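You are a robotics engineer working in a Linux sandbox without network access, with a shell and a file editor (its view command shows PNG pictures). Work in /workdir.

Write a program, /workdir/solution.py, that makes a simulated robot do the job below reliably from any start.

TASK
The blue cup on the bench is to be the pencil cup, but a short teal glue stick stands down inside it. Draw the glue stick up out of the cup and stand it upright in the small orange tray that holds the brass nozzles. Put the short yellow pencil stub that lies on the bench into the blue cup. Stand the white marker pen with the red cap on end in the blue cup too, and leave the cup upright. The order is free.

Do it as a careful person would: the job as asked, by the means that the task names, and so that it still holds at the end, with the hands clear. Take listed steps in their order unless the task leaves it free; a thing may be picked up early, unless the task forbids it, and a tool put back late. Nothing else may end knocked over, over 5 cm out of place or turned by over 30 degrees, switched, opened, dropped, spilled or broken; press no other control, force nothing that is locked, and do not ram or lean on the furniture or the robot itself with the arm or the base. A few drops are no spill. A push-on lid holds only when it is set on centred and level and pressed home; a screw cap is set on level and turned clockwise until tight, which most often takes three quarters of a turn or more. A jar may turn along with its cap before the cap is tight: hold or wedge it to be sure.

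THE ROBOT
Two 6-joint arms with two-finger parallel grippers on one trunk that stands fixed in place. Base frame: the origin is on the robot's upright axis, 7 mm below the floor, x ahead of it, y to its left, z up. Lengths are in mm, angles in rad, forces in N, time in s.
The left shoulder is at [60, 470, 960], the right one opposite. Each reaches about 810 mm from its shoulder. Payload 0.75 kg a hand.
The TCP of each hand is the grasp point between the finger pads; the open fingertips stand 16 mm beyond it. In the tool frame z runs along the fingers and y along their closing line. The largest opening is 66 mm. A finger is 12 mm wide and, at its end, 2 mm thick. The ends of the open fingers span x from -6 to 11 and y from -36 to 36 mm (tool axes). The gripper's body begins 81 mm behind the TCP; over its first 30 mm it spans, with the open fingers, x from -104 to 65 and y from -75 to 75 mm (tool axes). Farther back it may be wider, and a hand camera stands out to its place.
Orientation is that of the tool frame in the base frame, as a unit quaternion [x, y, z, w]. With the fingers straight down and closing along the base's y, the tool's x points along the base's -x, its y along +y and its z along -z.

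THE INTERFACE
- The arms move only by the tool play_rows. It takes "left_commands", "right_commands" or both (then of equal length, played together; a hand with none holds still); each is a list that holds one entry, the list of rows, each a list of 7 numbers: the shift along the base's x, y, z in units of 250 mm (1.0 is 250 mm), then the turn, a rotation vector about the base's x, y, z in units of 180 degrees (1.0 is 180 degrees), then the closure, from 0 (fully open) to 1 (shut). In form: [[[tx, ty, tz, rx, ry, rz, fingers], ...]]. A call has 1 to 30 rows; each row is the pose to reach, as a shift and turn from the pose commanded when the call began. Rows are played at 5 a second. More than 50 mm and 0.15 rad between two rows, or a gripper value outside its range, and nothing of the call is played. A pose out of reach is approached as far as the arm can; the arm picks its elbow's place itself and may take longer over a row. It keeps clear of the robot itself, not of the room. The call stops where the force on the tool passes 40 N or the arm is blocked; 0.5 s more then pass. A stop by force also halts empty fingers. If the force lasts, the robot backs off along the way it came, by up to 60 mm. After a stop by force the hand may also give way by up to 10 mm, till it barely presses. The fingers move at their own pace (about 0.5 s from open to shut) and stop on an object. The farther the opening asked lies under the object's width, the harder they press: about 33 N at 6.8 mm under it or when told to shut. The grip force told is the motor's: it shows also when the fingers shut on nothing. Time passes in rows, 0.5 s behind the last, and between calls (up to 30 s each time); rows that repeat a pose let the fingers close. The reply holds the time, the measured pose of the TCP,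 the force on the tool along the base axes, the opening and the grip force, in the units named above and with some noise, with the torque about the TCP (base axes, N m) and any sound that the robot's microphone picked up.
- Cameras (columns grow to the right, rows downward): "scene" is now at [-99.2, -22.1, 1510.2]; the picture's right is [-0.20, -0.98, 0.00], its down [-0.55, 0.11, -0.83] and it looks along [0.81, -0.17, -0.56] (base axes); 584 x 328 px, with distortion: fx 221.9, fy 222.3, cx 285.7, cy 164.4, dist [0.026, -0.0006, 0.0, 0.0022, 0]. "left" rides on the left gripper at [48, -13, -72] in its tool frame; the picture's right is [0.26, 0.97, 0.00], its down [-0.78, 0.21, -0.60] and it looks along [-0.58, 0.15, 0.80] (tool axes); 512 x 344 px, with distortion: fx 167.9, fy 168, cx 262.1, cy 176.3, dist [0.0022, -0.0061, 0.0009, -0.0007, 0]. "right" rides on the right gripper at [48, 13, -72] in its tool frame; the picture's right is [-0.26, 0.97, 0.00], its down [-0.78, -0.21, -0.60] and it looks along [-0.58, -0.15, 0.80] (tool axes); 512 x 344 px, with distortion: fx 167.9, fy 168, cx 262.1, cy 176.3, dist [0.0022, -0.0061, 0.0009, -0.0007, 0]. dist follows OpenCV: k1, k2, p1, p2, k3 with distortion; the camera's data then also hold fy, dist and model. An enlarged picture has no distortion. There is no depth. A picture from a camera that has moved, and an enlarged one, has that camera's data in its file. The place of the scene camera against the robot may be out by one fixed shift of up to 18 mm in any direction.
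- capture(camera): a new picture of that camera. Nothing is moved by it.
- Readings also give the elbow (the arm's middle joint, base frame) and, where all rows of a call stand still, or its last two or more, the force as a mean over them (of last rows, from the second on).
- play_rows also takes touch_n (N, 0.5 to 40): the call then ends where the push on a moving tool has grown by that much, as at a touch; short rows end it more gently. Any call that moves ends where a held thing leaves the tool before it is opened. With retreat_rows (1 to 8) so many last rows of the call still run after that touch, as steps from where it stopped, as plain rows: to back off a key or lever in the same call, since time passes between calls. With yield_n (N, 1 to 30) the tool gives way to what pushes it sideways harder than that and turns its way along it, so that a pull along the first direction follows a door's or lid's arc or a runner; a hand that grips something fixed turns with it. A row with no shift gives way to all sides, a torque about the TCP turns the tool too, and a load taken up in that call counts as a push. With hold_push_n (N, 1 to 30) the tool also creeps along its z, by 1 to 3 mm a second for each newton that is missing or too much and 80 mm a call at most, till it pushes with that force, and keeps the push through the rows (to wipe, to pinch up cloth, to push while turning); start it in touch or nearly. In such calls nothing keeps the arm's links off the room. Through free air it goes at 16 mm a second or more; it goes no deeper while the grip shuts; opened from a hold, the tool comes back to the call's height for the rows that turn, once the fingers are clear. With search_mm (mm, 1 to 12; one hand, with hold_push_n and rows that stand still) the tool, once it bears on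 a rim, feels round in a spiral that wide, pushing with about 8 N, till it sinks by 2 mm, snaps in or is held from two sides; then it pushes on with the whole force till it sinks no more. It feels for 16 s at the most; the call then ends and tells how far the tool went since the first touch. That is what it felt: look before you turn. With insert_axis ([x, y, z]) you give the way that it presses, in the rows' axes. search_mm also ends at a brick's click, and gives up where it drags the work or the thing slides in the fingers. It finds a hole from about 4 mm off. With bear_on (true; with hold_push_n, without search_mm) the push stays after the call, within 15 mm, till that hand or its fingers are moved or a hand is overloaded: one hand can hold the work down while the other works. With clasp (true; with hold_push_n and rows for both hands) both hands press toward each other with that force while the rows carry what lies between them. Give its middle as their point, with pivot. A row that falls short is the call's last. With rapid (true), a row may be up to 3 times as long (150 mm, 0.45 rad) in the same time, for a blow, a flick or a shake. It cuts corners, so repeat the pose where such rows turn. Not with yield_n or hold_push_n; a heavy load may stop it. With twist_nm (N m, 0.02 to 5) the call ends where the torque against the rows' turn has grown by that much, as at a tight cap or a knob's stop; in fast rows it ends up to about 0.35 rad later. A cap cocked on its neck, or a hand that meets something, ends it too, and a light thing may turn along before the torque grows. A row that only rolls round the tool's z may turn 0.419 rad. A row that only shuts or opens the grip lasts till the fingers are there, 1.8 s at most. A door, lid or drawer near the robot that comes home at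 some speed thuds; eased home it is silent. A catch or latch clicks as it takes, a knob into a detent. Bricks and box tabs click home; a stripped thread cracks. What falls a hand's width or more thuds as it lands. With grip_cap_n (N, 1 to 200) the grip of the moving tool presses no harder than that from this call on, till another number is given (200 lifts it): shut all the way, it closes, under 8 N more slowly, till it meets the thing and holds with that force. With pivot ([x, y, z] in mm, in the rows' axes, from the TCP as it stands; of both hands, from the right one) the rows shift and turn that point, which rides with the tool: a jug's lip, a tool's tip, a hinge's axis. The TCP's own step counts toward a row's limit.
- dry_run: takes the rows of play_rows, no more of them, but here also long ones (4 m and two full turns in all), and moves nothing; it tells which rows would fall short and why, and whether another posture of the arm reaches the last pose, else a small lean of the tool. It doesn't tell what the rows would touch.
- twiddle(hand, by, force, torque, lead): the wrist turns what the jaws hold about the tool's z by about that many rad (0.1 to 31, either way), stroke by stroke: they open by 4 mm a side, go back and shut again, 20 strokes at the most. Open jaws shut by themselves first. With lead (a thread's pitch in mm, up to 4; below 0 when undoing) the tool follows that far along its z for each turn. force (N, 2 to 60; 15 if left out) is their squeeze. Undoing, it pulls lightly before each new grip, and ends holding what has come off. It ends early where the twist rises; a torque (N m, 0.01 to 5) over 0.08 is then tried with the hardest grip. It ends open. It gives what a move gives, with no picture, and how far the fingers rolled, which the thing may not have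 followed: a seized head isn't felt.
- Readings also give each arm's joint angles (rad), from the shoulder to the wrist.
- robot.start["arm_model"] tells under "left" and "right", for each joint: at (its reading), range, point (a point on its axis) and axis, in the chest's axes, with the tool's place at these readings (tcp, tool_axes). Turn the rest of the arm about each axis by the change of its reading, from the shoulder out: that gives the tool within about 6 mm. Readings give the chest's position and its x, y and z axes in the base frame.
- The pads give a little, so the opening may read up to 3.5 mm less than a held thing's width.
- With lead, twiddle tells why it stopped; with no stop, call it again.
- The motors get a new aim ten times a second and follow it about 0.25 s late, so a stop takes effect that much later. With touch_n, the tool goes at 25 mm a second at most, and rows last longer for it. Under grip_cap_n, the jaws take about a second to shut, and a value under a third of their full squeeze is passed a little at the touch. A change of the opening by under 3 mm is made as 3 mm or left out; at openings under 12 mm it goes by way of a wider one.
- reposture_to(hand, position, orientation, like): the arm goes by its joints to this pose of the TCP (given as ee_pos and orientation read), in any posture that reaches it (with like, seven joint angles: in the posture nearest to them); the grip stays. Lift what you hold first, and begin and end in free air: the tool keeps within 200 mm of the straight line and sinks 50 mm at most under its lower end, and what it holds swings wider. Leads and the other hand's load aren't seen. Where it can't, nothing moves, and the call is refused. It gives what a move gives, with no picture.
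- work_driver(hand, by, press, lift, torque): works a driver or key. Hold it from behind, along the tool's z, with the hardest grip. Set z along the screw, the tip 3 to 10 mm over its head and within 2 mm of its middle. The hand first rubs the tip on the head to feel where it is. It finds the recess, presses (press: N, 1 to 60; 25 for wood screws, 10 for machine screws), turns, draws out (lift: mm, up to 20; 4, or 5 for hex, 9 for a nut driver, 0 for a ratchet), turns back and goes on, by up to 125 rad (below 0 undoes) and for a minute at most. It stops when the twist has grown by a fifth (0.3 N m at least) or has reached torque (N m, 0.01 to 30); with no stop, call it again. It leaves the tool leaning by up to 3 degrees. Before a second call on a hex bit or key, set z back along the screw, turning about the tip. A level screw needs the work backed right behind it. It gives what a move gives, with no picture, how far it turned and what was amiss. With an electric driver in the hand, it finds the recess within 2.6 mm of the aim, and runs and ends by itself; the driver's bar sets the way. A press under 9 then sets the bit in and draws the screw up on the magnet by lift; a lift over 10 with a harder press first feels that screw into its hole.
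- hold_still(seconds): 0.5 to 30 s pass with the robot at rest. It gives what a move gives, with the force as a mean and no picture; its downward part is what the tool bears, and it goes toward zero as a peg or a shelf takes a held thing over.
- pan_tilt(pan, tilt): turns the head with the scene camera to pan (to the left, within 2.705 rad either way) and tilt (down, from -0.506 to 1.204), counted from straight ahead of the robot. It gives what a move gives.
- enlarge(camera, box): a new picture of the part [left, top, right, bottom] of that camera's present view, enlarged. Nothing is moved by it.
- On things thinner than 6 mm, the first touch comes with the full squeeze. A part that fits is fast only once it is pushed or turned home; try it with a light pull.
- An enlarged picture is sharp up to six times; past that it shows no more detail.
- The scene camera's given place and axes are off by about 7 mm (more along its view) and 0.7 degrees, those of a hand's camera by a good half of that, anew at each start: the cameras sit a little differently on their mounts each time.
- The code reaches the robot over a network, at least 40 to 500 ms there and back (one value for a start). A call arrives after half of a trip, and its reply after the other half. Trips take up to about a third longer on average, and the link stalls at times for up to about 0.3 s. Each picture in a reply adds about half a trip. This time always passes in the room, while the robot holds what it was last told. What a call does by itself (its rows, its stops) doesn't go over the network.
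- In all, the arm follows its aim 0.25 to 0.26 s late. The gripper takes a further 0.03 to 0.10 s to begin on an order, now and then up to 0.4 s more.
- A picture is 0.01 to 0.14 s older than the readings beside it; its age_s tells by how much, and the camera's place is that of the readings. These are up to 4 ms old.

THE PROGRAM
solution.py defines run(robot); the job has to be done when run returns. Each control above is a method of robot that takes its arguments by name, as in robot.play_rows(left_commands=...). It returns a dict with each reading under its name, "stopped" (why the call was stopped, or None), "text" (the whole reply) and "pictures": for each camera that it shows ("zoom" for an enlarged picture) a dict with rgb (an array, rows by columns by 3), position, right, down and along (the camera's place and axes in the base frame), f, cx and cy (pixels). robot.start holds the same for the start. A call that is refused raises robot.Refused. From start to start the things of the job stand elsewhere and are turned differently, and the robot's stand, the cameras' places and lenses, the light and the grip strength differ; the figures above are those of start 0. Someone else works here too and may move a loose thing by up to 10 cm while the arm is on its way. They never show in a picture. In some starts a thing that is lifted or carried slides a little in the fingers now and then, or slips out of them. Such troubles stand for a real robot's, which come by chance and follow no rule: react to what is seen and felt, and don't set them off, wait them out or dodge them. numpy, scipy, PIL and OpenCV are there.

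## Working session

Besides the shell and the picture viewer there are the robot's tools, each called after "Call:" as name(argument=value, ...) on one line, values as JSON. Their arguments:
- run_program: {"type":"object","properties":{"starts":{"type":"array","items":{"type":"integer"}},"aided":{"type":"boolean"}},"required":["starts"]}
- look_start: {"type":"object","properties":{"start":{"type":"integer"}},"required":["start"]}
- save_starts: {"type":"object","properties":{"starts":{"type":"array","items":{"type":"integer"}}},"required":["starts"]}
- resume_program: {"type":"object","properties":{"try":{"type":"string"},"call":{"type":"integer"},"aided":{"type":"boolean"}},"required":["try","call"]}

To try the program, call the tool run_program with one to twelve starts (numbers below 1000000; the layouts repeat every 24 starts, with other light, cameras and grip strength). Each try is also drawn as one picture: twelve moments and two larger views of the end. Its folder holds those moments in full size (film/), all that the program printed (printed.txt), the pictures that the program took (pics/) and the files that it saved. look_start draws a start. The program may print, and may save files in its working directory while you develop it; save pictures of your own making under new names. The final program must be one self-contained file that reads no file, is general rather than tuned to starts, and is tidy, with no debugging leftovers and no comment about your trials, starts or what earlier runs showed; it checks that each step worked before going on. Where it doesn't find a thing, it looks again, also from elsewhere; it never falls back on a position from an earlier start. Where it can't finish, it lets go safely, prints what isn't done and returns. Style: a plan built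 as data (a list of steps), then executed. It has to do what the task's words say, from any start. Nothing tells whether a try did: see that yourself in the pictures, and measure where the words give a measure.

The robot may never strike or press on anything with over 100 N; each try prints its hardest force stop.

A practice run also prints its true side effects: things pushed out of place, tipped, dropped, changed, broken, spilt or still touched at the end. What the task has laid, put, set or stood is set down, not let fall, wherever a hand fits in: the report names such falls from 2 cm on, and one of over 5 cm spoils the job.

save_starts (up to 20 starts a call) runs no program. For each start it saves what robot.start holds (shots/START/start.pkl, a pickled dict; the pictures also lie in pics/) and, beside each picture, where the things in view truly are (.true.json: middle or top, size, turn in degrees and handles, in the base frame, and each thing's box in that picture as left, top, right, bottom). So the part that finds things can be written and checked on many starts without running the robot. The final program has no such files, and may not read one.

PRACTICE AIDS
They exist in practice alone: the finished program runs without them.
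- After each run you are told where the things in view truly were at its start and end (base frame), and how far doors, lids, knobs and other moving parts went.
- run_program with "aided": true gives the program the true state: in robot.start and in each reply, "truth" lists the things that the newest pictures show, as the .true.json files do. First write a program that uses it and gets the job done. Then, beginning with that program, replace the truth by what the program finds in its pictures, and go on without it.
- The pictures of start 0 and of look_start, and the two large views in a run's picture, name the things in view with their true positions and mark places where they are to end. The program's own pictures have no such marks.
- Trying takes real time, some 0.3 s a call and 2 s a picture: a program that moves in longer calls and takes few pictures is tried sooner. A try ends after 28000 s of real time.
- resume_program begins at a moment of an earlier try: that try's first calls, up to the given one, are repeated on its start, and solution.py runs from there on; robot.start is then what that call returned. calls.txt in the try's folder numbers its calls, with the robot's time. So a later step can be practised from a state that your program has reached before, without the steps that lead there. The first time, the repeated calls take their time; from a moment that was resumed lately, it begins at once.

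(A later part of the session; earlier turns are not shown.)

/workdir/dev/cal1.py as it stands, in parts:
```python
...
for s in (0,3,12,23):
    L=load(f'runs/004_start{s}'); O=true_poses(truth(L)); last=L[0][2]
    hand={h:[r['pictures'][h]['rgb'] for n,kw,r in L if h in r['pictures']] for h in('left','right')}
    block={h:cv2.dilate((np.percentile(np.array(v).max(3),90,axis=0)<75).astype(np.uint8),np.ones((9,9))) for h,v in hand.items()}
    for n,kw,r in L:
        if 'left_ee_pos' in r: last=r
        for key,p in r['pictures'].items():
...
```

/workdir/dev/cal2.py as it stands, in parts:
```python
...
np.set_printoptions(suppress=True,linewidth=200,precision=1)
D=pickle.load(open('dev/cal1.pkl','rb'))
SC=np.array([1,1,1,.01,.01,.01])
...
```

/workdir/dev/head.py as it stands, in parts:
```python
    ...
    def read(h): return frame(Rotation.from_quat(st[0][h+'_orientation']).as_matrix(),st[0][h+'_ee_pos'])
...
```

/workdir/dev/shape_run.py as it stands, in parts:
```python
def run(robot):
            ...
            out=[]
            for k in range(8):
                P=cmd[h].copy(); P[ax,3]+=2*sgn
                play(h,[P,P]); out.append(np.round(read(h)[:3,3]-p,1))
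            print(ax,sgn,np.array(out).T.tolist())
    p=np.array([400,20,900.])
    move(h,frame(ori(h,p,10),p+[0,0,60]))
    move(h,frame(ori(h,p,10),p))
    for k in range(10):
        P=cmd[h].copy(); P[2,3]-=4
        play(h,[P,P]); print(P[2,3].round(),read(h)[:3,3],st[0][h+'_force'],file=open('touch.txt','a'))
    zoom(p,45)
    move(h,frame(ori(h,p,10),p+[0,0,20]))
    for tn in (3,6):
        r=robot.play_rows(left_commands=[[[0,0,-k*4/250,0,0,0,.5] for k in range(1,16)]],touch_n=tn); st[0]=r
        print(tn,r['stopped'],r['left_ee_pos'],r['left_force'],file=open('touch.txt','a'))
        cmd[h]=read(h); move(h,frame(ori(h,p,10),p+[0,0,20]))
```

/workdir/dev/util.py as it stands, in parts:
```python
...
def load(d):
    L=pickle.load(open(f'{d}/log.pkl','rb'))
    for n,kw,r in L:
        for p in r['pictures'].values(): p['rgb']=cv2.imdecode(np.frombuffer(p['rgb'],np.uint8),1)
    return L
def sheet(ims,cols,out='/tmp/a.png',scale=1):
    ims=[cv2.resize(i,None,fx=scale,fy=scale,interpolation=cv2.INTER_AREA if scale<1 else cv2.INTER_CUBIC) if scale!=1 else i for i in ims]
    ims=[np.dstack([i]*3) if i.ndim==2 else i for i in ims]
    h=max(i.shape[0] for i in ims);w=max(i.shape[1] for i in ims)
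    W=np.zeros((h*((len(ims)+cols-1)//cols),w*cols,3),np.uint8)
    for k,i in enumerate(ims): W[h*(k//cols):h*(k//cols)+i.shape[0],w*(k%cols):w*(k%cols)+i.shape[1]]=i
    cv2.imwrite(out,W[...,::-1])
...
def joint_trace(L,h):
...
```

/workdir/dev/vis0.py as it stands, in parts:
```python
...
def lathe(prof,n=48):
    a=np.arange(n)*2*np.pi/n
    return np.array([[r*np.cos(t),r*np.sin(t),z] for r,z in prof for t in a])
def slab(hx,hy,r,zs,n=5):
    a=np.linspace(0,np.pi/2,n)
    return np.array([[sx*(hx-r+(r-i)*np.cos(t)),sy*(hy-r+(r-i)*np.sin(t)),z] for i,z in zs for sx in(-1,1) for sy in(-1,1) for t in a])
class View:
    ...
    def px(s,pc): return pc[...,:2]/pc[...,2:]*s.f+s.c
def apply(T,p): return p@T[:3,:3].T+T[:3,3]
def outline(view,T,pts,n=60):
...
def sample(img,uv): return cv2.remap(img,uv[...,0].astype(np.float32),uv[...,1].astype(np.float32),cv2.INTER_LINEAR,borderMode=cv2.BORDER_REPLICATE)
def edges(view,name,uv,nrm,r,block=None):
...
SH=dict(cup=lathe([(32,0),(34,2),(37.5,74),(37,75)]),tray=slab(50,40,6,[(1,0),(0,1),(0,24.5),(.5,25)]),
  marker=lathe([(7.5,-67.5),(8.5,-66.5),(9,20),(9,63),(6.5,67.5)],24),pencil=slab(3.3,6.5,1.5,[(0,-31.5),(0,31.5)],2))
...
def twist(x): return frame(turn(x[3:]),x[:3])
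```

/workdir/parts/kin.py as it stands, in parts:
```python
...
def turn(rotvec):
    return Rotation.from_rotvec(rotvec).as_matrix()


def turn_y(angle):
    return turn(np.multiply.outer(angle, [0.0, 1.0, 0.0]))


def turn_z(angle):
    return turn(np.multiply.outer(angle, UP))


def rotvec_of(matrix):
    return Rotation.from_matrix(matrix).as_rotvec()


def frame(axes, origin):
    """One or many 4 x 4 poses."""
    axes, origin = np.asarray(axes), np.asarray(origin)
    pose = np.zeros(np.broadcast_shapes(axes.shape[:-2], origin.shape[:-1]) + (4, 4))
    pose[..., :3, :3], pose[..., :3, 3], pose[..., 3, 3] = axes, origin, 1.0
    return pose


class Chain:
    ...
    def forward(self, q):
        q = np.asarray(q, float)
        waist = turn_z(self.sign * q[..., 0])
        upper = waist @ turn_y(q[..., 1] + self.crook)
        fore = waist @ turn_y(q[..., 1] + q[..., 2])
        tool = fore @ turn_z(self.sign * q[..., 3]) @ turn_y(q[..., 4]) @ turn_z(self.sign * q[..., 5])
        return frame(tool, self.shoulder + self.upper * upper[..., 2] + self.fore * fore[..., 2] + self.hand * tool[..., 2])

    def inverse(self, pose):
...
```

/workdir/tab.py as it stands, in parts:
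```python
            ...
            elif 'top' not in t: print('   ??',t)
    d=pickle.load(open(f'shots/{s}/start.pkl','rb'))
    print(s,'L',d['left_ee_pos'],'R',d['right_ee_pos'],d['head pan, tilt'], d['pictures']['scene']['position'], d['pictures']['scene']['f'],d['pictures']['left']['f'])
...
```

```bash
cd /workdir; cat > dev/cal3.py <<'E'
from vis0 import *
from scipy.optimize import least_squares
from scipy.sparse import lil_matrix
np.set_printoptions(suppress=True,linewidth=200,precision=2)
D=pickle.load(open('dev/cal1.pkl','rb'))
SC=np.array([1,1,1,.01,.01,.01])
i=0
for s in (0,3,12,23):
    L=load(f'runs/004_start{s}')
    hand={h:[r['pictures'][h]['rgb'] for n,kw,r in L if h in r['pictures']] for h in('left','right')}
    block={h:cv2.dilate((np.percentile(np.array(v).max(3),90,axis=0)<75).astype(np.uint8),np.ones((9,9))) for h,v in hand.items()}
    for n,kw,r in L:
        for key,p in r['pictures'].items():
            cam=kw.get('camera',key)
            if (cam=='scene')!=(key=='zoom'): continue
            V=View(p); del V.u,V.v,V.l; D[i]['V']=V; D[i]['bl']=block.get(cam); i+=1
def shapes(g):
    return dict(cup=lathe([(g[0]-g[2],0),(g[0],g[2]),(g[1],74.2),(g[1]-.6,75)]),tray=np.r_[slab(g[3],g[4],g[5],[(g[6]+1,0),(g[6],1),(0,24.5),(.5,25)])],
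     marker=lathe([(g[7]-1,-g[9]),(g[7],1-g[9]),(g[8],20),(g[8],g[10]-4.5),(6.5,g[10])],24),pencil=slab(3.3,g[11],g[13],[(0,-g[12]),(0,g[12])],2))
g0=np.array([34,37.5,2,50,40,6,0,8.5,9,67.5,67.5,6.5,31.5,1.5, 0,0, 0,0,0,0]); g=g0.copy()
gs=np.array([2,.3,1,.2,.2,2,1,.3,.3,.3,.3,.3,.3,.5, 1,1, 1,1,1,1])
starts=[0,3,12,23]; K=list(SH)
dO=np.zeros((4,4,3)); 
def pose(d,k,dO): e=dO[starts.index(d['s']),K.index(k)]; O=d['O'][k]; return frame(turn_z(e[2]*.01)@O[:3,:3],O[:3,3]+[e[0],e[1],0])
groups={}
for n,d in enumerate(D): groups.setdefault((d['s'],'scene') if d['cam']=='scene' else n,[]).append(d)
groups=[v for v in groups.values() if len(v[0]['obs'])>=2]
X=np.array([v[0]['x']/SC for v in groups])
for it in range(8):
    S=shapes(g); dS=[shapes(g+.01*e) for e in np.eye(len(g))[:14]]
    N=len(g)+48+X.size; H=np.zeros((N,N)); b=np.zeros(N); allr={}
    for gi,v in enumerate(groups):
        for d in v:
            V=d['V']; d['obs']=[]; d['x']=X[gi]*SC
            for k in K:
                C=np.linalg.inv(V.pose@twist(X[gi]*SC)); T=C@pose(d,k,dO); o=outline(V,T,S[k])
                if o is None: continue
                P,nr=o; off=g[14:16]+nr*g[16+K.index(k)]
                hit,ok=edges(V,k,V.px(apply(T,P))+off,nr,3,d['bl'])
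                if ok.sum()<6: continue
                P,nr,hit=P[ok],nr[ok],(hit-off)[ok]; d['obs'].append((k,P,nr,hit))
                f=lambda T:((V.px(apply(T,P))-hit)*nr).sum(1)
                r=f(T); J=np.zeros((len(r),N))
                sup=lambda S:(V.px(apply(T,S[k]))@nr.T).max(0)
                for j in range(14): J[:,j]=(sup(dS[j])-sup(S))/.01
                J[:,14:16]=nr; J[:,16+K.index(k)]=1
                for j in range(3):
                    e=dO.copy(); e[starts.index(d['s']),K.index(k),j]+=.01
                    J[:,len(g)+starts.index(d['s'])*12+K.index(k)*3+j]=(f(C@pose(d,k,e))-r)/.01
                for j in range(6): J[:,len(g)+48+gi*6+j]=(f(np.linalg.inv(V.pose@twist((X[gi]+.01*np.eye(6)[j])*SC))@pose(d,k,dO))-r)/.01
                w=1/(1+(r/.6)**2); u=np.nonzero(abs(J).sum(0))[0]; Ju=J[:,u]
                H[np.ix_(u,u)]+=Ju.T@(Ju*w[:,None]); b[u]-=Ju.T@(r*w); allr.setdefault((d['cam']=='scene',k),[]).extend(r)
    pr=np.r_[1/gs**2,np.full(48,1/.4**2),np.full(X.size,1/30**2)]
    dx=np.linalg.solve(H+np.diag(pr),b-pr*np.r_[g-g0,dO.ravel(),X.ravel()])
    g+=dx[:len(g)]; dO+=dx[len(g):len(g)+48].reshape(4,4,3); X+=dx[len(g)+48:].reshape(-1,6)
print(g); print({k:round(float(np.median(np.abs(v))),2) for k,v in allr.items()})
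for gi,v in enumerate(groups):
    if v[0]['cam']=='scene': print(X[gi])
ims=[]
for d in D:
    d['O']={k:pose(d,k,dO) for k in K}
    if d['s']==3 and d['cam']=='scene' and d['f'][0]>1000:
        V=d['V']; im=cv2.resize(V.rgb,None,fx=2,fy=2); C=np.linalg.inv(V.pose@twist(d['x']))
        for k,P,nr,h in d['obs']:
            for u in V.px(apply(C@d['O'][k],P))+g[14:16]: cv2.circle(im,tuple(np.round(u*2+.5).astype(int)),1,(0,255,0))
        ims.append(im[100:560,350:830])
    del d['V'],d['bl']
sheet(ims,4,scale=.9)
pickle.dump(D,open('dev/cal3.pkl','wb'))
E
python3 dev/cal3.py; sed -i 's/cal1.pkl/cal3.pkl/' dev/cal2.py; python3 dev/cal2.py | grep -v -e " tool" -e " base [0-9]" ; python3 dev/cal2.py | grep dp
```

```text
[32.04 38.46 -0.93 50.02 39.82  6.75  1.88  6.75  9.39 67.67 67.57  6.65 30.75  1.65 -0.35 -0.38 -0.36 -0.34 -0.48 -0.04]
{(False, 'cup'): 0.25, (False, 'marker'): 0.35, (False, 'tray'): 0.2, (False, 'pencil'): 0.35, (True, 'cup'): 0.3, (True, 'tray'): 0.35, (True, 'marker'): 0.55, (True, 'pencil'): 0.32}
[ 2.02 14.29 -8.41  0.42 -0.37  0.2 ]
[ 6.01 18.45 17.53  1.19 -0.85 -0.78]
[ 5.33 -5.07 17.93 -1.88  1.33 -0.94]
[19.65 -2.01  5.54 -0.5  -1.05  0.17]
0 left joint 3.0 [2.6 2.  1.6 0.3 0.3 0.3] [-0.1  0.3  0.4 -0.2  0.3  0.2 -0.  -0.6  0.8  1.6 -2.2 -2.5]
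0 left joint+base 1.9 [1.5 2.6 0.7 0.3 0.2 0.2] [ 0.5  0.3  2.1  0.1  0.   0.  -0.1 -0.2 -0.3  1.5 -2.3 -2.3 -4.5  1.6 -1.8  0.3 -0.5 -0.2]
0 right joint 2.7 [2.9 2.5 0.5 0.5 0.5 0.2] [ 3.3  1.5  4.6 -0.2  0.  -0.   1.3 -0.3  1.1 -1.9 -3.2  5.6]
0 right joint+base 1.4 [0.6 0.9 0.5 0.1 0.1 0.1] [ 3.2  1.2  7.9  0.2 -0.1 -0.1  0.2 -0.3  0.4 -1.6 -3.6  4.7 -9.   1.7 -2.6 -0.5 -0.7  0.1]
3 left joint 3.4 [2.9 1.7 1.2 0.3 0.5 0.4] [-1.4  4.7 -1.8 -0.2  0.1  0.1 -0.3  0.2  0.3  3.  -3.1 -6.4]
3 left joint+base 1.4 [1.4 1.7 0.3 0.3 0.2 0.1] [-0.9  4.   2.1  0.  -0.   0.  -1.6 -0.1 -0.   3.9 -3.7 -6.5 -8.4 -2.   0.7  1.8 -0.8 -0.8]
3 right joint 2.5 [1.2 3.1 0.6 0.5 0.2 0.2] [ -1.   -1.1  -4.4   0.3  -0.3  -0.2   3.7   0.5  -0.6 -10.2   0.2  -2.3]
3 right joint+base 2.1 [1.5 2.2 0.4 0.4 0.3 0.1] [ -1.   -0.1  -6.6   0.4  -0.3  -0.2   3.4  -0.3  -0.1 -10.    0.5  -2.2   1.    2.9  -4.5  -0.1  -0.5   0.4]
12 left joint 3.3 [2.  2.5 0.9 0.4 0.3 0.1] [-0.1  6.4  4.1  0.  -0.4 -0.2  3.   1.3 -1.3 -8.   0.1  3.6]
12 left joint+base 1.8 [2.4 1.2 0.8 0.1 0.3 0.3] [ 0.3  6.1  4.4  0.1 -0.4 -0.3  2.4  1.3  0.1 -7.5 -0.3  3.3  0.4 -3.8  6.6  0.2 -0.2 -0.1]
12 right joint 4.7 [2.3 4.2 1.  0.8 0.3 0.2] [ -0.2  -0.  -10.    0.6   1.1   0.5   0.1  -1.5   2.3   2.2  -5.2   4. ]
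12 right joint+base 1.4 [1.2 0.9 0.7 0.2 0.2 0.1] [ 1.6 -1.2 -7.4  0.5  0.7  0.3  0.6 -0.3 -0.2  1.2 -4.8  3.5 -5.7 -7.9 -4.2  1.5  0.7 -0.6]
23 left joint 3.8 [3.9 3.5 0.6 0.6 0.5 0.5] [-2.3  0.9 -2.4  0.3 -0.5 -0.2  0.8  1.1 -0.7  0.5 -3.5 -0.8]
23 left joint+base 1.6 [1.8 1.9 0.7 0.3 0.3 0.1] [ -1.6  -1.    1.7   0.2  -0.5  -0.2  -0.7   0.6  -1.4   0.8  -3.8  -1.4 -11.1  -3.3  -2.7   1.   -0.3  -0.8]
23 right joint 2.5 [2.8 3.1 1.5 0.4 0.4 0.2] [ 2.  -2.  -0.2  0.2 -0.6 -0.5  1.5 -0.   0.6 -2.6 -2.6 -0.7]
23 right joint+base 1.7 [1.1 1.8 0.8 0.3 0.2 0.1] [ 1.8 -2.2  1.6  0.3 -0.7 -0.5  1.5 -0.   0.4 -2.8 -3.1 -1.4 -4.1 -1.1 -1.3 -0.1 -0.4 -0.8]
[1.  0.2 1.1 0.  1.8 1. ] dp [ 1.8 -2.5  3.5] rot base [-2.9 -4.7  2.3] tool [ 3.  -4.7 -2.3] dq [ 2.3 -0.  -0.5 -5.7  0.7 -1.4]
[ 0.8  0.6  0.7 -0.3  1.7  0.1] dp [-8.5 -6.6  9.8] rot base [-2.8 -4.7  1.9] tool [ 4.7 -2.5 -2.1] dq [ 2.2 -4.8  7.4 -5.3 -3.7  0.1]
[ 0.9  0.2  1.4 -0.   0.8  1.7] dp [-7.1  6.1  2.4] rot base [-4.3 -4.8  3.7] tool [-0.2 -2.9 -6.8] dq [ 2.6  0.1 -0.6 -5.8  0.8 -1. ]
[ 0.8 -0.   1.7 -0.   1.   0.5] dp [-4.6 -1.5 -2.5] rot base [-4.5 -5.5  3.9] tool [ 3.9 -2.7 -6.6] dq [ 3.1 -1.   2.1 -7.3 -1.3  0.2]
[ 0.9  0.2  1.4 -0.4  1.  -2.7] dp [-2.6  5.8  9.5] rot base [-3.7 -6.1  3.4] tool [-3.3  3.8 -6. ] dq [ 2.6 -0.5  0.9 -7.  -1.1 -0.2]
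[ 0.5  0.5  1.   0.2  1.6 -0.1] dp [-3.1 -4.3 -1.3] rot base [-5.  -3.6  2.7] tool [ 5.7  0.9 -3.5] dq [ 2.1 -1.2  1.6 -6.1 -0.6 -1.4]
[ 0.9  0.4  1.1 -0.2  1.6 -0.3] dp [-2.1 -3.3  5.1] rot base [-4.  -5.4  2.8] tool [ 6.5  0.8 -3.2] dq [ 2.6 -1.8  3.1 -6.7 -1.7 -0.3]
[0.6 0.3 1.1 0.1 1.4 0.4] dp [-4.7 -2.  -0.9] rot base [-5.1 -4.1  2.8] tool [ 5.3 -2.1 -4.2] dq [ 2.7 -1.1  1.6 -6.4 -0.7 -0.7]
[0.8 0.3 0.9 0.2 1.6 1. ] dp [-0.9 -1.9 -0.1] rot base [-3.9 -4.3  2.1] tool [ 3.6 -3.9 -3.2] dq [ 2.2  0.1 -0.6 -5.7  0.9 -1.4]
[ 0.6  0.2  1.4  0.1  1.2 -0.5] dp [-1.8 -5.5 -1.6] rot base [-5.2 -3.9  3.7] tool [ 4.6  2.4 -5.3] dq [ 1.9 -0.9  1.3 -6.  -0.6 -1.6]
[0.7 0.2 1.5 0.2 1.  1.5] dp [-7.2  2.5 -2.7] rot base [-4.5 -4.9  4.1] tool [ 0.1 -3.8 -6.8] dq [ 2.8 -0.7  1.2 -6.1 -0.9 -1.2]
[ 0.3  0.6  0.7  0.5  1.8 -0.6] dp [-0.7  7.1  4. ] rot base [-8.4 -1.5  1.4] tool [ 5.1  7.  -0.9] dq [  3.9   6.7 -15.1  -7.8   9.3   3.2]
[ 0.3  0.3  1.3  0.4  1.5 -1.4] dp [ 2.3 -3.6 -3.6] rot base [-6.2 -1.6  3.3] tool [-0.6  6.3 -3.5] dq [ 2.   1.4 -2.9 -6.4  2.3 -0.5]
[ 0.5  0.5  1.   0.4  1.6 -0.2] dp [-0.5 -0.8 -2.4] rot base [-6.2 -1.5  2.3] tool [ 5.4  3.5 -2.2] dq [ 2.2  2.  -4.4 -6.2  4.   0.4]
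[ 1.   0.1  1.7 -0.7  0.9 -1.1] dp [-1.1  6.4 14.2] rot base [-3.9 -5.6  4. ] tool [ 3.3  3.5 -6.3] dq [ 2.1 -0.4  0.1 -6.4  0.2 -1. ]
```

View /tmp/a.png

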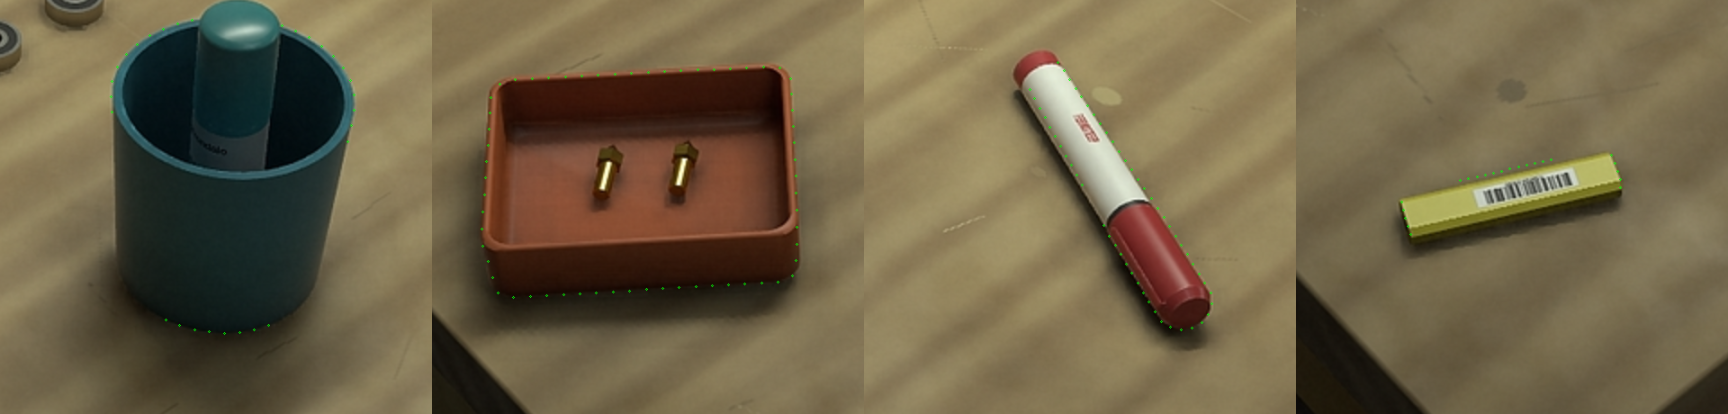

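```bash
cd /workdir; python3 - <<'E'
s=open('dev/cal3.py').read()
s=s.replace("lathe([(g[0]-g[2],0),(g[0],g[2]),(g[1],74.2),(g[1]-.6,75)])","lathe([(g[2],0),(g[2]*.35+g[0]*.65,2.5),(g[0],8),(g[1],74.2),(g[1]-.6,75)])")
s=s.replace("g0=np.array([34,37.5,2,","g0=np.array([35,37.5,30,").replace("gs=np.array([2,.3,1,","gs=np.array([2,.3,3,").replace("1.5, 0,0, 0","1.5, -.5,-.5, 0")
s=s.replace("nr,3,d['bl'])","nr,6 if V.f[0]>1000 and it<6 else 3,d['bl'])").replace("w=1/(1+(r/.6)**2)","w=1/(1+(r/(2 if it<5 else .7))**2)").replace("range(8)","range(10)")
s=s.replace("for k,P,nr,h in d['obs']:\n            for u","for k in K:\n            P=outline(V,C@d['O'][k],S[k])[0]\n            for u")
s=s.replace("d['s']==3 and","d['s'] in(3,12) and").replace("scale=.9","scale=.85")
open('dev/cal3.py','w').write(s)
E
python3 dev/cal3.py;  python3 dev/cal2.py | grep "joint+"
```

```text
[33.13 38.61 33.18 49.84 39.55  6.03  2.31  6.33  9.39 67.19 67.39  6.66 30.7   1.6  -0.49 -0.55 -0.4  -0.16 -0.5  -0.07]
{(False, 'cup'): 0.25, (False, 'marker'): 0.38, (False, 'tray'): 0.21, (False, 'pencil'): 0.36, (True, 'cup'): 0.32, (True, 'tray'): 0.35, (True, 'marker'): 0.64, (True, 'pencil'): 0.31}
[ 0.45 17.82 -9.42  0.79 -0.23  0.4 ]
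[ 3.41 10.25 17.94  0.26 -0.55 -0.82]
[10.93 -7.14 14.22 -2.08  0.65 -0.32]
[23.97 -4.23  4.9  -0.75 -1.57  0.36]
0 left joint+base 1.7 [1.6 2.1 0.9 0.3 0.2 0.3] [ 0.4  0.1  2.3  0.2 -0.  -0.   0.2 -0.2 -0.3  1.4 -2.3 -2.4 -4.   3.1 -1.5  0.2 -0.4 -0.2]
0 right joint+base 1.2 [0.7 1.1 0.5 0.2 0.1 0. ] [  3.1   1.5   6.9   0.2  -0.1  -0.1  -0.2  -0.3   0.3  -1.4  -3.4   5.  -10.9   3.4  -3.4  -0.6  -1.2   0.5]
3 left joint+base 1.4 [1.1 1.5 0.3 0.3 0.2 0.2] [-0.8  4.   2.5  0.2 -0.1 -0.  -1.5 -0.1  0.1  3.8 -3.8 -6.6 -8.4 -1.8  1.6  1.7 -0.8 -0.5]
3 right joint+base 1.9 [1.5 2.3 0.3 0.4 0.2 0.2] [ -1.2  -0.7  -6.6   0.3  -0.4  -0.2   3.7  -0.5  -0.3 -10.2   0.6  -2.5   1.6   1.3  -6.7   0.2  -0.5  -0. ]
12 left joint+base 1.8 [2.6 1.6 0.7 0.2 0.4 0.3] [ 0.4  6.   4.3  0.1 -0.5 -0.3  2.3  1.3  0.1 -7.5 -0.2  3.4  0.5 -4.5  6.6  0.4  0.1 -0.1]
12 right joint+base 1.6 [1.4 1.8 0.9 0.3 0.3 0.1] [  1.8  -1.5  -7.6   0.5   0.6   0.3   1.2  -0.2  -0.2   0.9  -4.9   3.6  -3.4 -11.2  -3.7   2.1   0.9  -0.9]
23 left joint+base 1.3 [1.2 1.5 0.5 0.2 0.2 0.2] [ -1.4  -1.4   1.8   0.2  -0.6  -0.3  -0.8   0.5  -1.3   0.9  -3.9  -1.5 -11.   -3.5  -3.1   1.1  -0.3  -0.8]
23 right joint+base 1.7 [1.1 1.9 0.9 0.3 0.3 0.2] [ 1.6 -2.7  1.7  0.3 -0.6 -0.4  1.5 -0.   0.5 -2.9 -3.1 -1.4 -3.8 -1.4 -0.7  0.1 -0.2 -0.9]
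```

View /tmp/a.png

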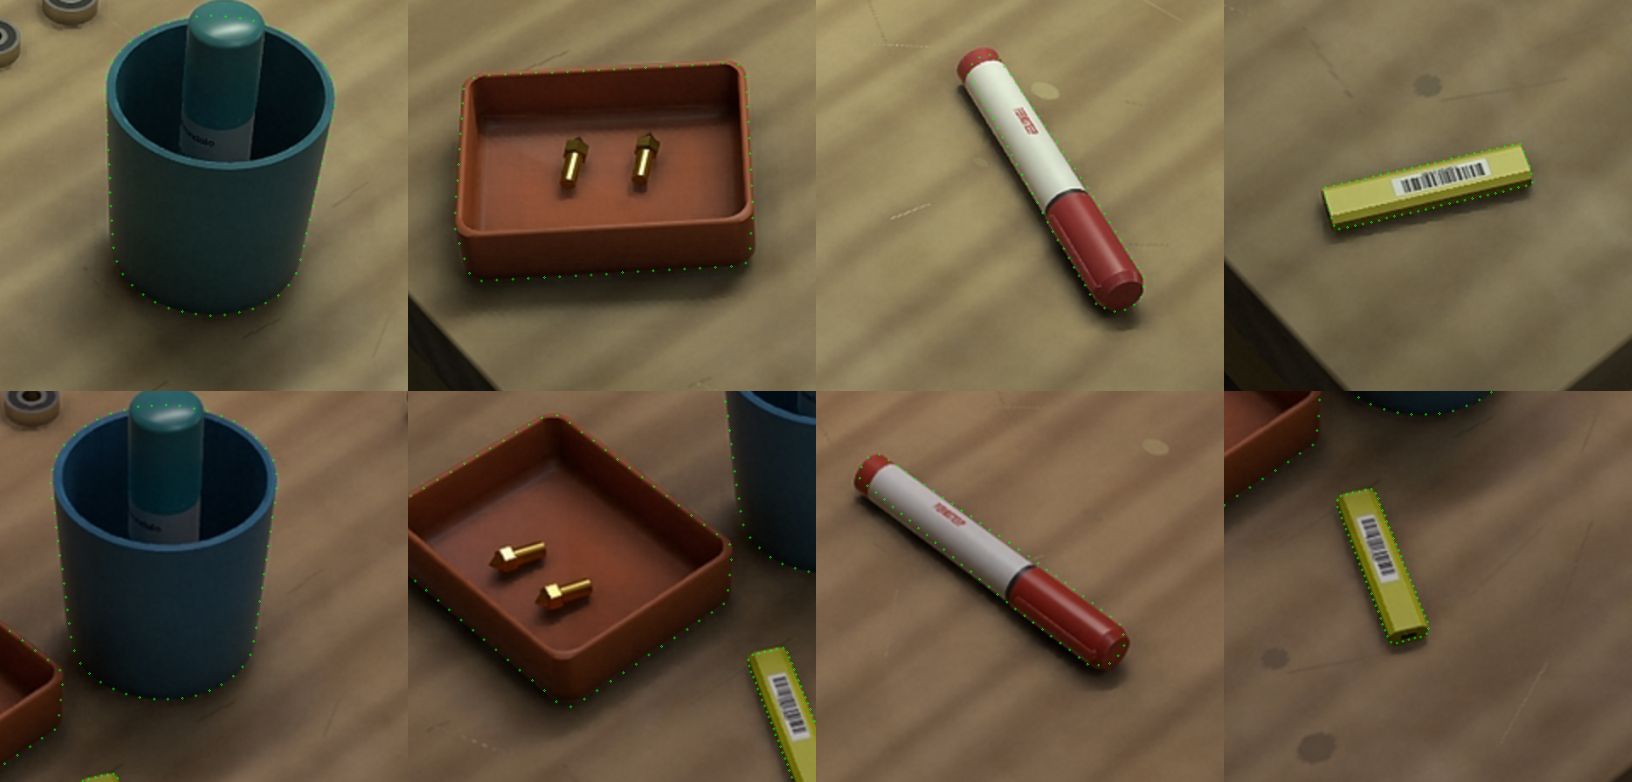

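```bash
cd /workdir
cat > dev/band.py <<'E'
from util import *
from kin import *
from scipy.optimize import least_squares
np.set_printoptions(suppress=True,linewidth=200,precision=1)
D=[];g=0
for s in (0,3,12,23):
    L=load(f'runs/004_start{s}')
    for h in('left','right'):
        ch,tr=joint_trace(L,h); e=[]
        for qc,q,r,kw in tr:
            if r['stopped'] or qc[-1][2]<.4: break
            T=frame(Rotation.from_quat(r[h+'_orientation']).as_matrix(),r[h+'_ee_pos'])
            e.append(np.r_[ch.forward(q)[:3,3]-T[:3,3],1000*(ch.inverse(T)-q)])
            if len(qc)<4 or abs(qc[-1]-qc[-2]).max()>1e-6: continue
            d=qc[-1]-qc[0]
            D.append(dict(g=g,ch=ch,qc=qc[-1],q=q,d=d))
        print(s,h,np.mean(e,0),np.std(e,0)); g+=1
def loads(q):
    s1=np.sin(q[1]+.196);s2=np.sin(q[1]+q[2]); 
    return np.array([0,s1,0,0,0,0])
def res(p):
    o=[]
    for d in D:
        off=p[24+d['g']*6:30+d['g']*6]; T=d['ch'].forward(d['qc']); qc=d['ch'].inverse(frame(turn(off[3:]*.001)@T[:3,:3],T[:3,3]+off[:3]))
        l=np.sin(d['q'][1]+.196); k=1+p[72+d['g']*6:78+d['g']*6]
        e=(d['q']-qc)*1000-(p[:6]+p[6:12]*l-np.sign(d['d'])*k*(p[12:18]+p[18:24]*l))
        o.append(e*(abs(d['d'])>.06))
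    return np.r_[np.ravel(o),p[24:72]/3,p[72:]*10]
r=least_squares(res,np.zeros(120)); p=r.x
print(p[:24].reshape(4,6)); print(p[24:72].reshape(-1,6)); print(np.round(100*p[72:].reshape(-1,6))); print(r.fun[:-96].reshape(-1,6).std(0))
E
python3 dev/band.py
```

```text
0 left [-0.   0.1 -0.1  0.   0.2 -0.6  0.2  0.2  0.6] [0.3 0.2 0.4 0.7 1.2 1.9 1.2 1.7 1.1]
0 right [-0.   0.  -0.2 -0.3 -0.2 -0.2  0.8  0.1  0.2] [0.3 0.2 0.4 0.8 0.9 1.4 1.3 1.7 1.2]
3 left [-0.1 -0.1 -0.1 -0.3 -0.7  0.8  0.  -0.7  1. ] [0.3 0.3 0.4 0.8 1.  1.  1.5 1.3 1.5]
3 right [-0.2 -0.  -0.1 -0.1 -0.1 -0.  -0.1 -0.6  0.5] [0.3 0.3 0.4 0.8 1.  1.2 1.  1.3 0.9]
12 left [ 0.  -0.1 -0.1 -0.1 -0.3  0.1  0.1  0.1  0.1] [0.3 0.3 0.3 0.8 1.  2.  1.2 1.5 1.2]
12 right [ 0.1 -0.1  0.   0.2 -0.2  0.4 -0.1 -0.5  1.4] [0.2 0.3 0.3 0.8 1.  1.4 1.5 1.7 1.5]
23 left [-0.1  0.   0.1 -0.1  0.1  0.1 -0.  -0.5  0.6] [0.2 0.2 0.3 0.7 0.8 1.3 1.1 1.4 1.5]
23 right [-0.1 -0.1 -0.   0.1 -0.1  0.  -0.1 -0.7  0.9] [0.2 0.3 0.4 0.8 0.9 2.1 1.2 2.  1.1]
[[ 11.4  -1.8   1.8  -9.4   2.1 -15.7]
 [  2.5  27.9   8.   -9.8  -8.7 -12. ]
 [  6.   12.8   6.6  13.7   3.3  -2.8]
 [ -7.8  18.5  10.4 -13.   20.8   4.1]]
[[  0.5   1.7   1.5 -18.3  27.   24.3]
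 [  0.7  -4.3   3.7  22.4  27.6 -27. ]
 [  2.3   5.5   4.3 -12.8  25.9  31.9]
 [  3.   -5.    1.5  14.7  24.1 -32. ]
 [  1.    3.    0.5 -14.7  29.6  23.5]
 [  3.9  -3.8   4.5  17.9  21.2 -35.4]
 [  1.7   3.7   1.4 -16.2  28.1  24.7]
 [  2.   -5.5   0.3   9.3  32.1 -27. ]]
[[  11.   12.  -82.  -28.  -96.   24.]
 [  17.  -16.  -17.   43. -100.  -27.]
 [  16.  -16.  -56.  -32. -112.  -25.]
 [  10.   -4.  -31.    6.  -95.    4.]
 [ -66.   15.   66.  -62.   12.    9.]
 [  -7.    6.  -14.   24.   22.   32.]
 [ -66.   -2.  -33.  -90.  -69.  -54.]
 [ -11.   -5.    0.  -30.  -40.  -35.]]
[ 4.7  8.4 13.3 11.9 14.  10.7]
```

```bash
cd /workdir; sed -i 's/frame(turn(off\[3:\]\*.001)@T\[:3,:3\]/frame(T[:3,:3]@turn(off[3:]*.001)/; s/        print(s,h,np.mean(e,0),np.std(e,0)); g+=1/        print(s,h,L[0][2][h+"_ee_pos"],1000*rotvec_of(Rotation.from_quat(L[0][2][h+"_orientation"]).as_matrix().T@turn_y(np.pi)),L[0][2][h+"_torque"]); g+=1/' dev/band.py; python3 dev/band.py
```

```text
0 left [297.3, 193.6, 1128.8] [ 8. -8. -2.] [0.0, -0.03, -0.04]
0 right [279.3, -80.3, 1127.5] [-14.  -6.   0.] [0.0, 0.03, 0.02]
3 left [270.1, 107.6, 1115.6] [14. -6. -0.] [-0.08, -0.01, -0.02]
3 right [263.5, -120.1, 1115.8] [-8. -8.  0.] [0.0, 0.02, 0.0]
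12 left [271.7, 101.9, 1129.4] [10. -6. -0.] [0.01, -0.03, -0.03]
12 right [277.0, -86.1, 1129.7] [-10.  -6.   2.] [0.1, -0.06, -0.01]
23 left [264.7, 120.4, 1120.0] [10. -6. -2.] [0.03, 0.02, -0.03]
23 right [274.2, -94.8, 1118.9] [-14.  -8.   0.] [0.06, -0.01, 0.0]
[[-1.7 16.2  5.9  2.5 -0.2 -1.5]
 [ 0.6 15.8  2.6 -2.4  0.1 -2. ]
 [ 2.1 13.2  6.2  5.1  5.5  2.8]
 [ 1.1 12.7  3.3 -0.7 -2.1  2.3]]
[[ -2.2   0.4   7.7  13.  -13.8  -1. ]
 [ -2.7  -1.8  10.2 -18.6 -10.6  -1.1]
 [ -1.9   0.9   8.7  20.7 -12.    1.2]
 [ -1.1  -1.4   7.6 -16.   -9.4   1.8]
 [ -1.6   1.4   8.7  18.6 -11.9   0.8]
 [ -1.5  -1.9   9.8 -17.4  -9.5   0.6]
 [ -2.    1.    8.2  16.5  -9.9   1.5]
 [ -1.6  -1.8   8.2 -17.4  -8.5   1. ]]
[[  1.   9. -24. -14. -39. -10.]
 [  6.  -2.   6.   7. -63.   8.]
 [ 12.  -7.   8.  40.   7.  37.]
 [  3.  -1.  -3.  -2.  -7. -16.]
 [ -8.  -4.   7.  -5.  28. -15.]
 [ -7.   6.   2. -24.  15. -23.]
 [-10.   0. -10. -22.   0.  15.]
 [ -2.  -3.   5. -10.  -8. -42.]]
[2.  2.9 4.4 2.6 3.2 3.3]
```

```bash
cd /workdir; cat > dev/band2.py <<'E'
from util import *
from kin import *
from scipy.optimize import least_squares
np.set_printoptions(suppress=True,linewidth=200,precision=2)
D=[]
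for run in ['004_start0','004_start3','004_start12','004_start23','005_start0']:
    L=load(f'runs/{run}')
    for h in('left','right'):
        ch,tr=joint_trace(L,h); r0=L[0][2]; T0=frame(Rotation.from_quat(r0[h+'_orientation']).as_matrix(),r0[h+'_ee_pos'])
        for qc,q,r,kw in tr:
            if r['stopped'] or qc[-1][2]<.4: break
            T=frame(Rotation.from_quat(r[h+'_orientation']).as_matrix(),r[h+'_ee_pos'])
            if len(qc)<4 or abs(qc[-1]-qc[-2]).max()>1e-6: continue
            D.append(dict(ch=ch,T0=T0,qc=qc[-1],q=ch.inverse(T),d=qc[-1]-qc[0]))
def sag(ch,q,p):
    def U(q):
        T=ch.forward(q); return p[0]*np.cos(q[...,1]+ch.crook)+p[1]*np.cos(q[...,1]+q[...,2])+p[2]*T[...,2,2]+p[3]*T[...,2,0]
    return -(U(q+1e-4*np.eye(6))-U(q))/1e-4*np.array([1,1,p[4],p[5],p[6],p[7]])
def res(p):
    o=[]
    for d in D:
        ch=d['ch'];q0=ch.inverse(d['T0']); C0=ch.forward(q0-sag(ch,q0,p)/1000)
        T=ch.forward(d['qc']); qc=ch.inverse(frame(T[:3,:3]@d['T0'][:3,:3].T@C0[:3,:3],T[:3,3]-d['T0'][:3,3]+C0[:3,3]))
        s=sag(ch,d['q'],p)
        e=(d['q']-qc)*1000-s+np.sign(d['d'])*(p[8:14]+p[14]*abs(s))
        o.append(e*(abs(d['d'])>.06))
    return np.ravel(o)
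r=least_squares(res,np.r_[10,8,2,-.5,1,3,3,3,np.ones(6)*3,.5]); print(r.x,r.fun.reshape(-1,6).std(0),r.fun.reshape(-1,6).mean(0))
for d in D[::30]:
    q0=d['ch'].inverse(d['T0']); C=d['ch'].forward(q0-sag(d['ch'],q0,r.x)/1000); print(C[:3,3],1000*rotvec_of(C[:3,:3].T@turn_y(np.pi)),sag(d['ch'],q0,r.x))
E
python3 dev/band2.py
python3 - <<'E'
import sys; sys.path.insert(0,'dev')
from util import *
L=load('runs/005_start0')
Z=[p['rgb'] for n,kw,r in L if kw.get('camera')=='left' for p in r['pictures'].values()]
print([r['left_grip_width'] for n,kw,r in L if 'left_grip_width' in r][8:15])
g=lambda z:(255*(z/255.)**0.5).astype(np.uint8)
sheet([g(Z[i]) for i in (0,4,6,1,5,7)],3,scale=1)
print([{k:p[k] for k in('f','cx','cy')} for n,kw,r in L if kw.get('camera')=='left' for p in r['pictures'].values()][:2])
E
```

```text
[15.47  8.42 12.96 -2.14  0.52  0.55  0.55  1.75  2.59 10.46  5.26  2.22  2.75  4.05  0.36] [2.2  3.68 5.35 2.6  4.04 4.28] [ 0.72  1.28 -0.74 -0.03 -0.18  0.39]
[ 296.43  194.86 1135.04] [-5.73  4.92 -1.76] [-0.   13.23  4.93  0.86  0.68 -0.03]
[ 269.33  109.31 1123.51] [-3.59  5.28  0.35] [-0.   15.7   4.7   0.99  0.48 -0.05]
[ 270.74  103.94 1137.54] [-7.98  5.38  0.37] [-0.   16.13  4.63  0.96  0.5  -0.04]
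[ 263.96  122.04 1127.44] [-7.    5.07 -1.7 ] [-0.   15.02  4.74  0.98  0.51 -0.04]
[ 278.21  -82.59 1136.49] [ 5.06  5.71 -0.45] [-0.   17.38  4.51  0.96  0.46 -0.05]
[16.2, 16.2, 16.2, 65.7, 65.7, 42.9, 19.8]
[{'f': 429.0, 'cx': 260.9, 'cy': 222.4}, {'f': 167.9, 'cx': 262.1, 'cy': 176.3}]
```

View /tmp/a.png

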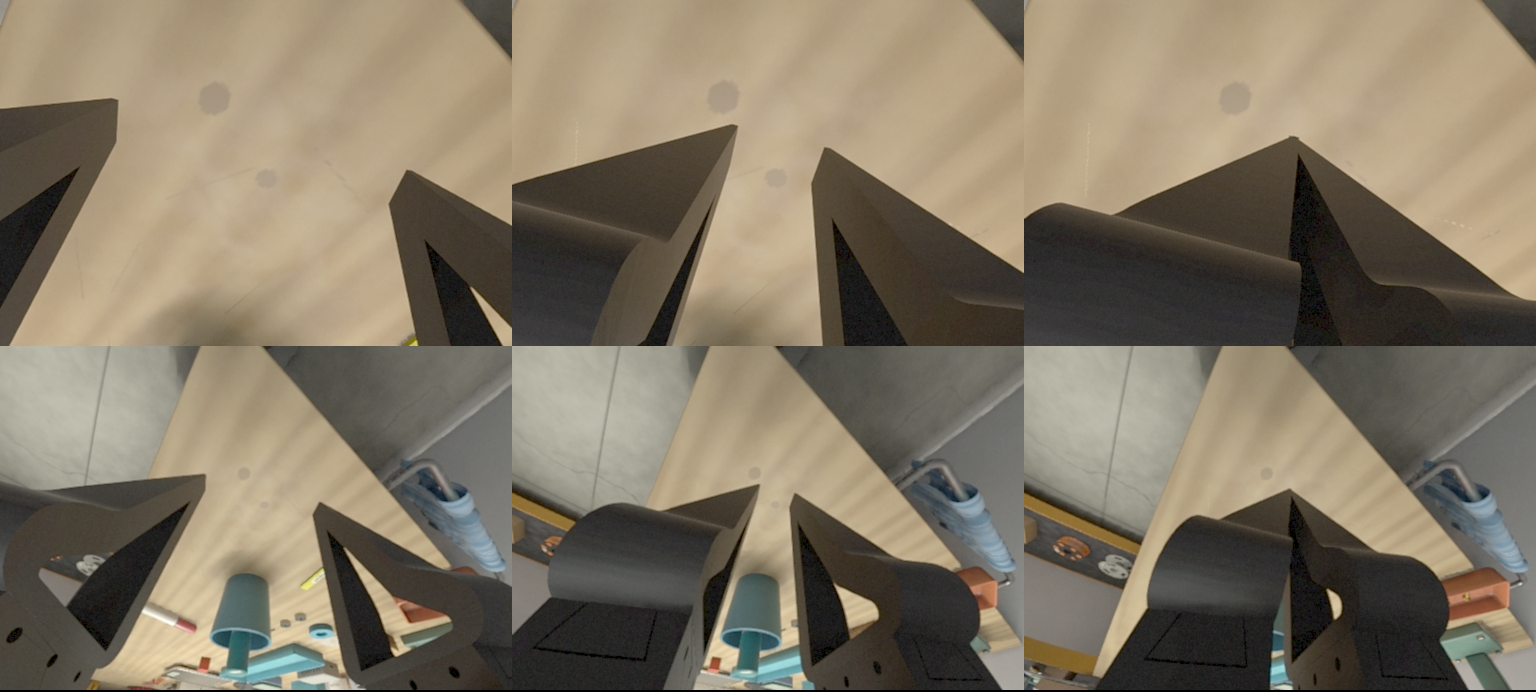

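```bash
cd /workdir
cat > dev/fing.py <<'E'
from vis0 import *
from scipy.optimize import least_squares
np.set_printoptions(suppress=True,linewidth=200,precision=2)
SC=np.array([1,1,1,.01,.01,.01])
G={}
def add(key,p,r,h):
    V=View(p); V.c=V.c-.5
    T=frame(Rotation.from_quat(r[h+'_orientation']).as_matrix(),r[h+'_ee_pos'])
    V.mask['f']=V.l<-.75
    G.setdefault(key,[]).append((V,np.linalg.inv(T)@V.pose,r[h+'_grip_width']))
for s in range(24):
    d=pickle.load(open(f'shots/{s}/start.pkl','rb'))
    for h in('left','right'):
        try: add((s,h),d['pictures'][h],d,h)
        except Exception as e: pass
for run,s in [('004',0),('004',3),('004',12),('004',23),('005',0)]:
    for n,kw,r in load(f'runs/{run}_start{s}'):
        if 'left_ee_pos' in r: last=r
        if n=='enlarge' and kw['camera']!='scene': add((s,kw['camera']),r['pictures']['zoom'],last,kw['camera'])
def finger(g,sg,w):
    x0,x1,t,X0,X1,T,X2,y0,Y0,z=g
    return np.array([[x,sg*(w/2+y),zz] for x,y,zz in [(x0,y0,z),(x1,y0,z),(x0,t,z),(x1,t,z),(X0,Y0,-25),(X1,Y0,-25),(X0,T,-25),(X1+X2,T,-25)]])
g0=np.array([-3.5,8.5,2,-16,21,22,0,0,0,16]);g=g0.copy();gs=np.array([3,3,1,5,5,5,.1,.5,1,.1])
keys=list(G);X=np.zeros((len(keys),6))
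for it,rad in enumerate([10,8,6,4,3,2,2,2]):
    N=len(g)+X.size;H=np.zeros((N,N));b=np.zeros(N);R=[];cnt=np.zeros(len(keys))
    for i,k in enumerate(keys):
        for V,M,w in G[k]:
            if not np.isfinite(V.wood).all(): continue
            for sg in(-1,1):
                T=np.linalg.inv(M@twist(X[i]*SC)); S=finger(g,sg,w); P,nr=outline(V,T,S,150)
                keep=P[:,2]>-12; P,nr=P[keep],nr[keep]
                hit,ok=edges(V,'f',V.px(apply(T,P)),nr,int(rad*V.f[0]/168))
                ok&=sample(V.l,(hit+4*nr)[:,None])[:,0]>-.4
                if ok.sum()<4: continue
                P,nr,hit=P[ok],nr[ok],hit[ok]; cnt[i]+=len(P)
                f=lambda T,P=P:((V.px(apply(T,P))-hit)*nr).sum(1)
                r=f(T);J=np.zeros((len(r),N))
                from scipy.optimize import nnls
                Wt=np.array([nnls(np.c_[S,np.ones(8)*50].T,np.r_[p,50])[0] for p in P])
                for j in range(len(g)): J[:,j]=(f(T,Wt@finger(g+.01*np.eye(len(g))[j],sg,w))-f(T,Wt@S))/.01
                for j in range(6): J[:,len(g)+6*i+j]=(f(np.linalg.inv(M@twist((X[i]+.01*np.eye(6)[j])*SC)))-r)/.01
                w_=.3/(1+(r/(rad/3))**2);H+=J.T@(J*w_[:,None]);b-=J.T@(r*w_);R+=list(r)
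    pr=np.r_[1/gs**2,np.tile(1/np.array([2.5,2.5,5,.4,.4,.4])**2,len(keys))]
    dx=np.linalg.solve(H+np.diag(pr),b-pr*np.r_[g-g0,X.ravel()]);g+=dx[:len(g)];X+=dx[len(g):].reshape(-1,6)
print(g,np.median(np.abs(R)))
for i,k in enumerate(keys):
    if k[0] in(0,3,12,23): print(k,X[i],cnt[i])
print(X[cnt>40].mean(0),X[cnt>40].std(0),(cnt>40).sum())
print(G[(0,'left')][0][1],G[(5,'left')][0][1])
E
python3 dev/fing.py 2>&1 | grep -v -i warn
```

```text
  return _methods._mean(a, axis=axis, dtype=dtype,
  ret = um.true_divide(
[ -1.53   8.36   1.75 -15.15  20.38   3.51   0.    -0.16   8.24  15.99] 0.266987614333624
(0, 'left') [ 0.77 -0.39  2.08  0.1  -0.37  0.16] 710.0
(0, 'right') [ 3.05  1.16  7.48 -0.1  -0.17  0.61] 233.0
(3, 'left') [-0.6   3.2   3.24 -0.22 -0.13 -0.19] 251.0
(3, 'right') [-2.02  0.34 -7.93  0.26 -0.09  0.25] 207.0
(12, 'left') [-0.22  5.18  4.56 -0.28 -0.09 -0.19] 243.0
(12, 'right') [ 2.05 -1.39 -8.67  0.21  0.15  0.22] 160.0
(23, 'left') [-1.61 -2.93  2.94  0.27 -0.27 -0.47] 267.0
(23, 'right') [ 0.81 -1.88  0.54  0.14 -0.03  0.18] 234.0
[ 0.67  0.06  0.19  0.02 -0.01  0.06] [1.99 2.19 4.24 0.11 0.1  0.17] 37
[[  0.26  -0.77  -0.58  48.36]
 [  0.97   0.21   0.16 -13.31]
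 [ -0.    -0.6    0.8  -73.02]
 [  0.     0.     0.     1.  ]] [[  0.26  -0.78  -0.58  48.36]
 [  0.97   0.2    0.15 -13.31]
 [ -0.    -0.6    0.8  -73.12]
 [  0.     0.     0.     1.  ]]
```

```bash
cd /workdir; cat > dev/fing2.py <<'E'
from vis0 import *
SC=np.array([1,1,1,.01,.01,.01])
g=[-1.53,8.36,1.75,-15.15,20.38,3.51,0,-.16,8.24,16]
def finger(g,sg,w):
    x0,x1,t,X0,X1,T,X2,y0,Y0,z=g
    return np.array([[x,sg*(w/2+y),zz] for x,y,zz in [(x0,y0,z),(x1,y0,z),(x0,t,z),(x1,t,z),(X0,Y0,-25),(X1,Y0,-25),(X0,T,-25),(X1+X2,T,-25)]])
box=lambda x,y,z:np.array([[a,b,c] for a in x for b in y for c in z],float)
ims=[]
for n,kw,r in load('runs/005_start0'):
    if 'left_ee_pos' in r: last=r
    if n=='enlarge':
        V=View(r['pictures']['zoom']);V.c-=.5;h='left'
        T=frame(Rotation.from_quat(last[h+'_orientation']).as_matrix(),last[h+'_ee_pos']);w=last['left_grip_width']
        parts=[finger(g,1,w),finger(g,-1,w)]
        if kw['camera']=='left': C=V.pose@twist(np.array([.77,-.39,2.08,.1,-.37,.16])*SC)
        else:
            ch=Chain(load('runs/005_start0')[0][2],h); T=ch.forward(ch.inverse(T)+np.array([0,-.6,.8,1.6,-2.2,-2.5])*.01)
            C=V.pose@twist(np.array([2.02,14.29,-8.41,.42,-.37,.2])*SC)
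            parts+=[box((-25,25),(-75,75),(-81,-105)),box((40,65),(-27,-1),(-68,-95)),box((-104,-55),(-24,24),(-85,-140))]
        im=cv2.resize((255*(V.rgb/255.)**.55).astype(np.uint8),None,fx=2,fy=2)
        for S in parts:
            uv=V.px(apply(np.linalg.inv(C)@T,S))*2+.5
            cv2.polylines(im,[cv2.convexHull(uv.astype(np.int32))],True,(0,255,0))
            for u in uv: cv2.circle(im,tuple(u.astype(int)),2,(255,0,0))
        ims.append(im[100:600,300:900] if kw['camera']=='scene' else cv2.resize(im,(600,405)))
sheet([ims[i] for i in (0,1,4,6,8,9)],3,scale=.9)
E
python3 dev/fing2.py
```

```text
(no output)
```

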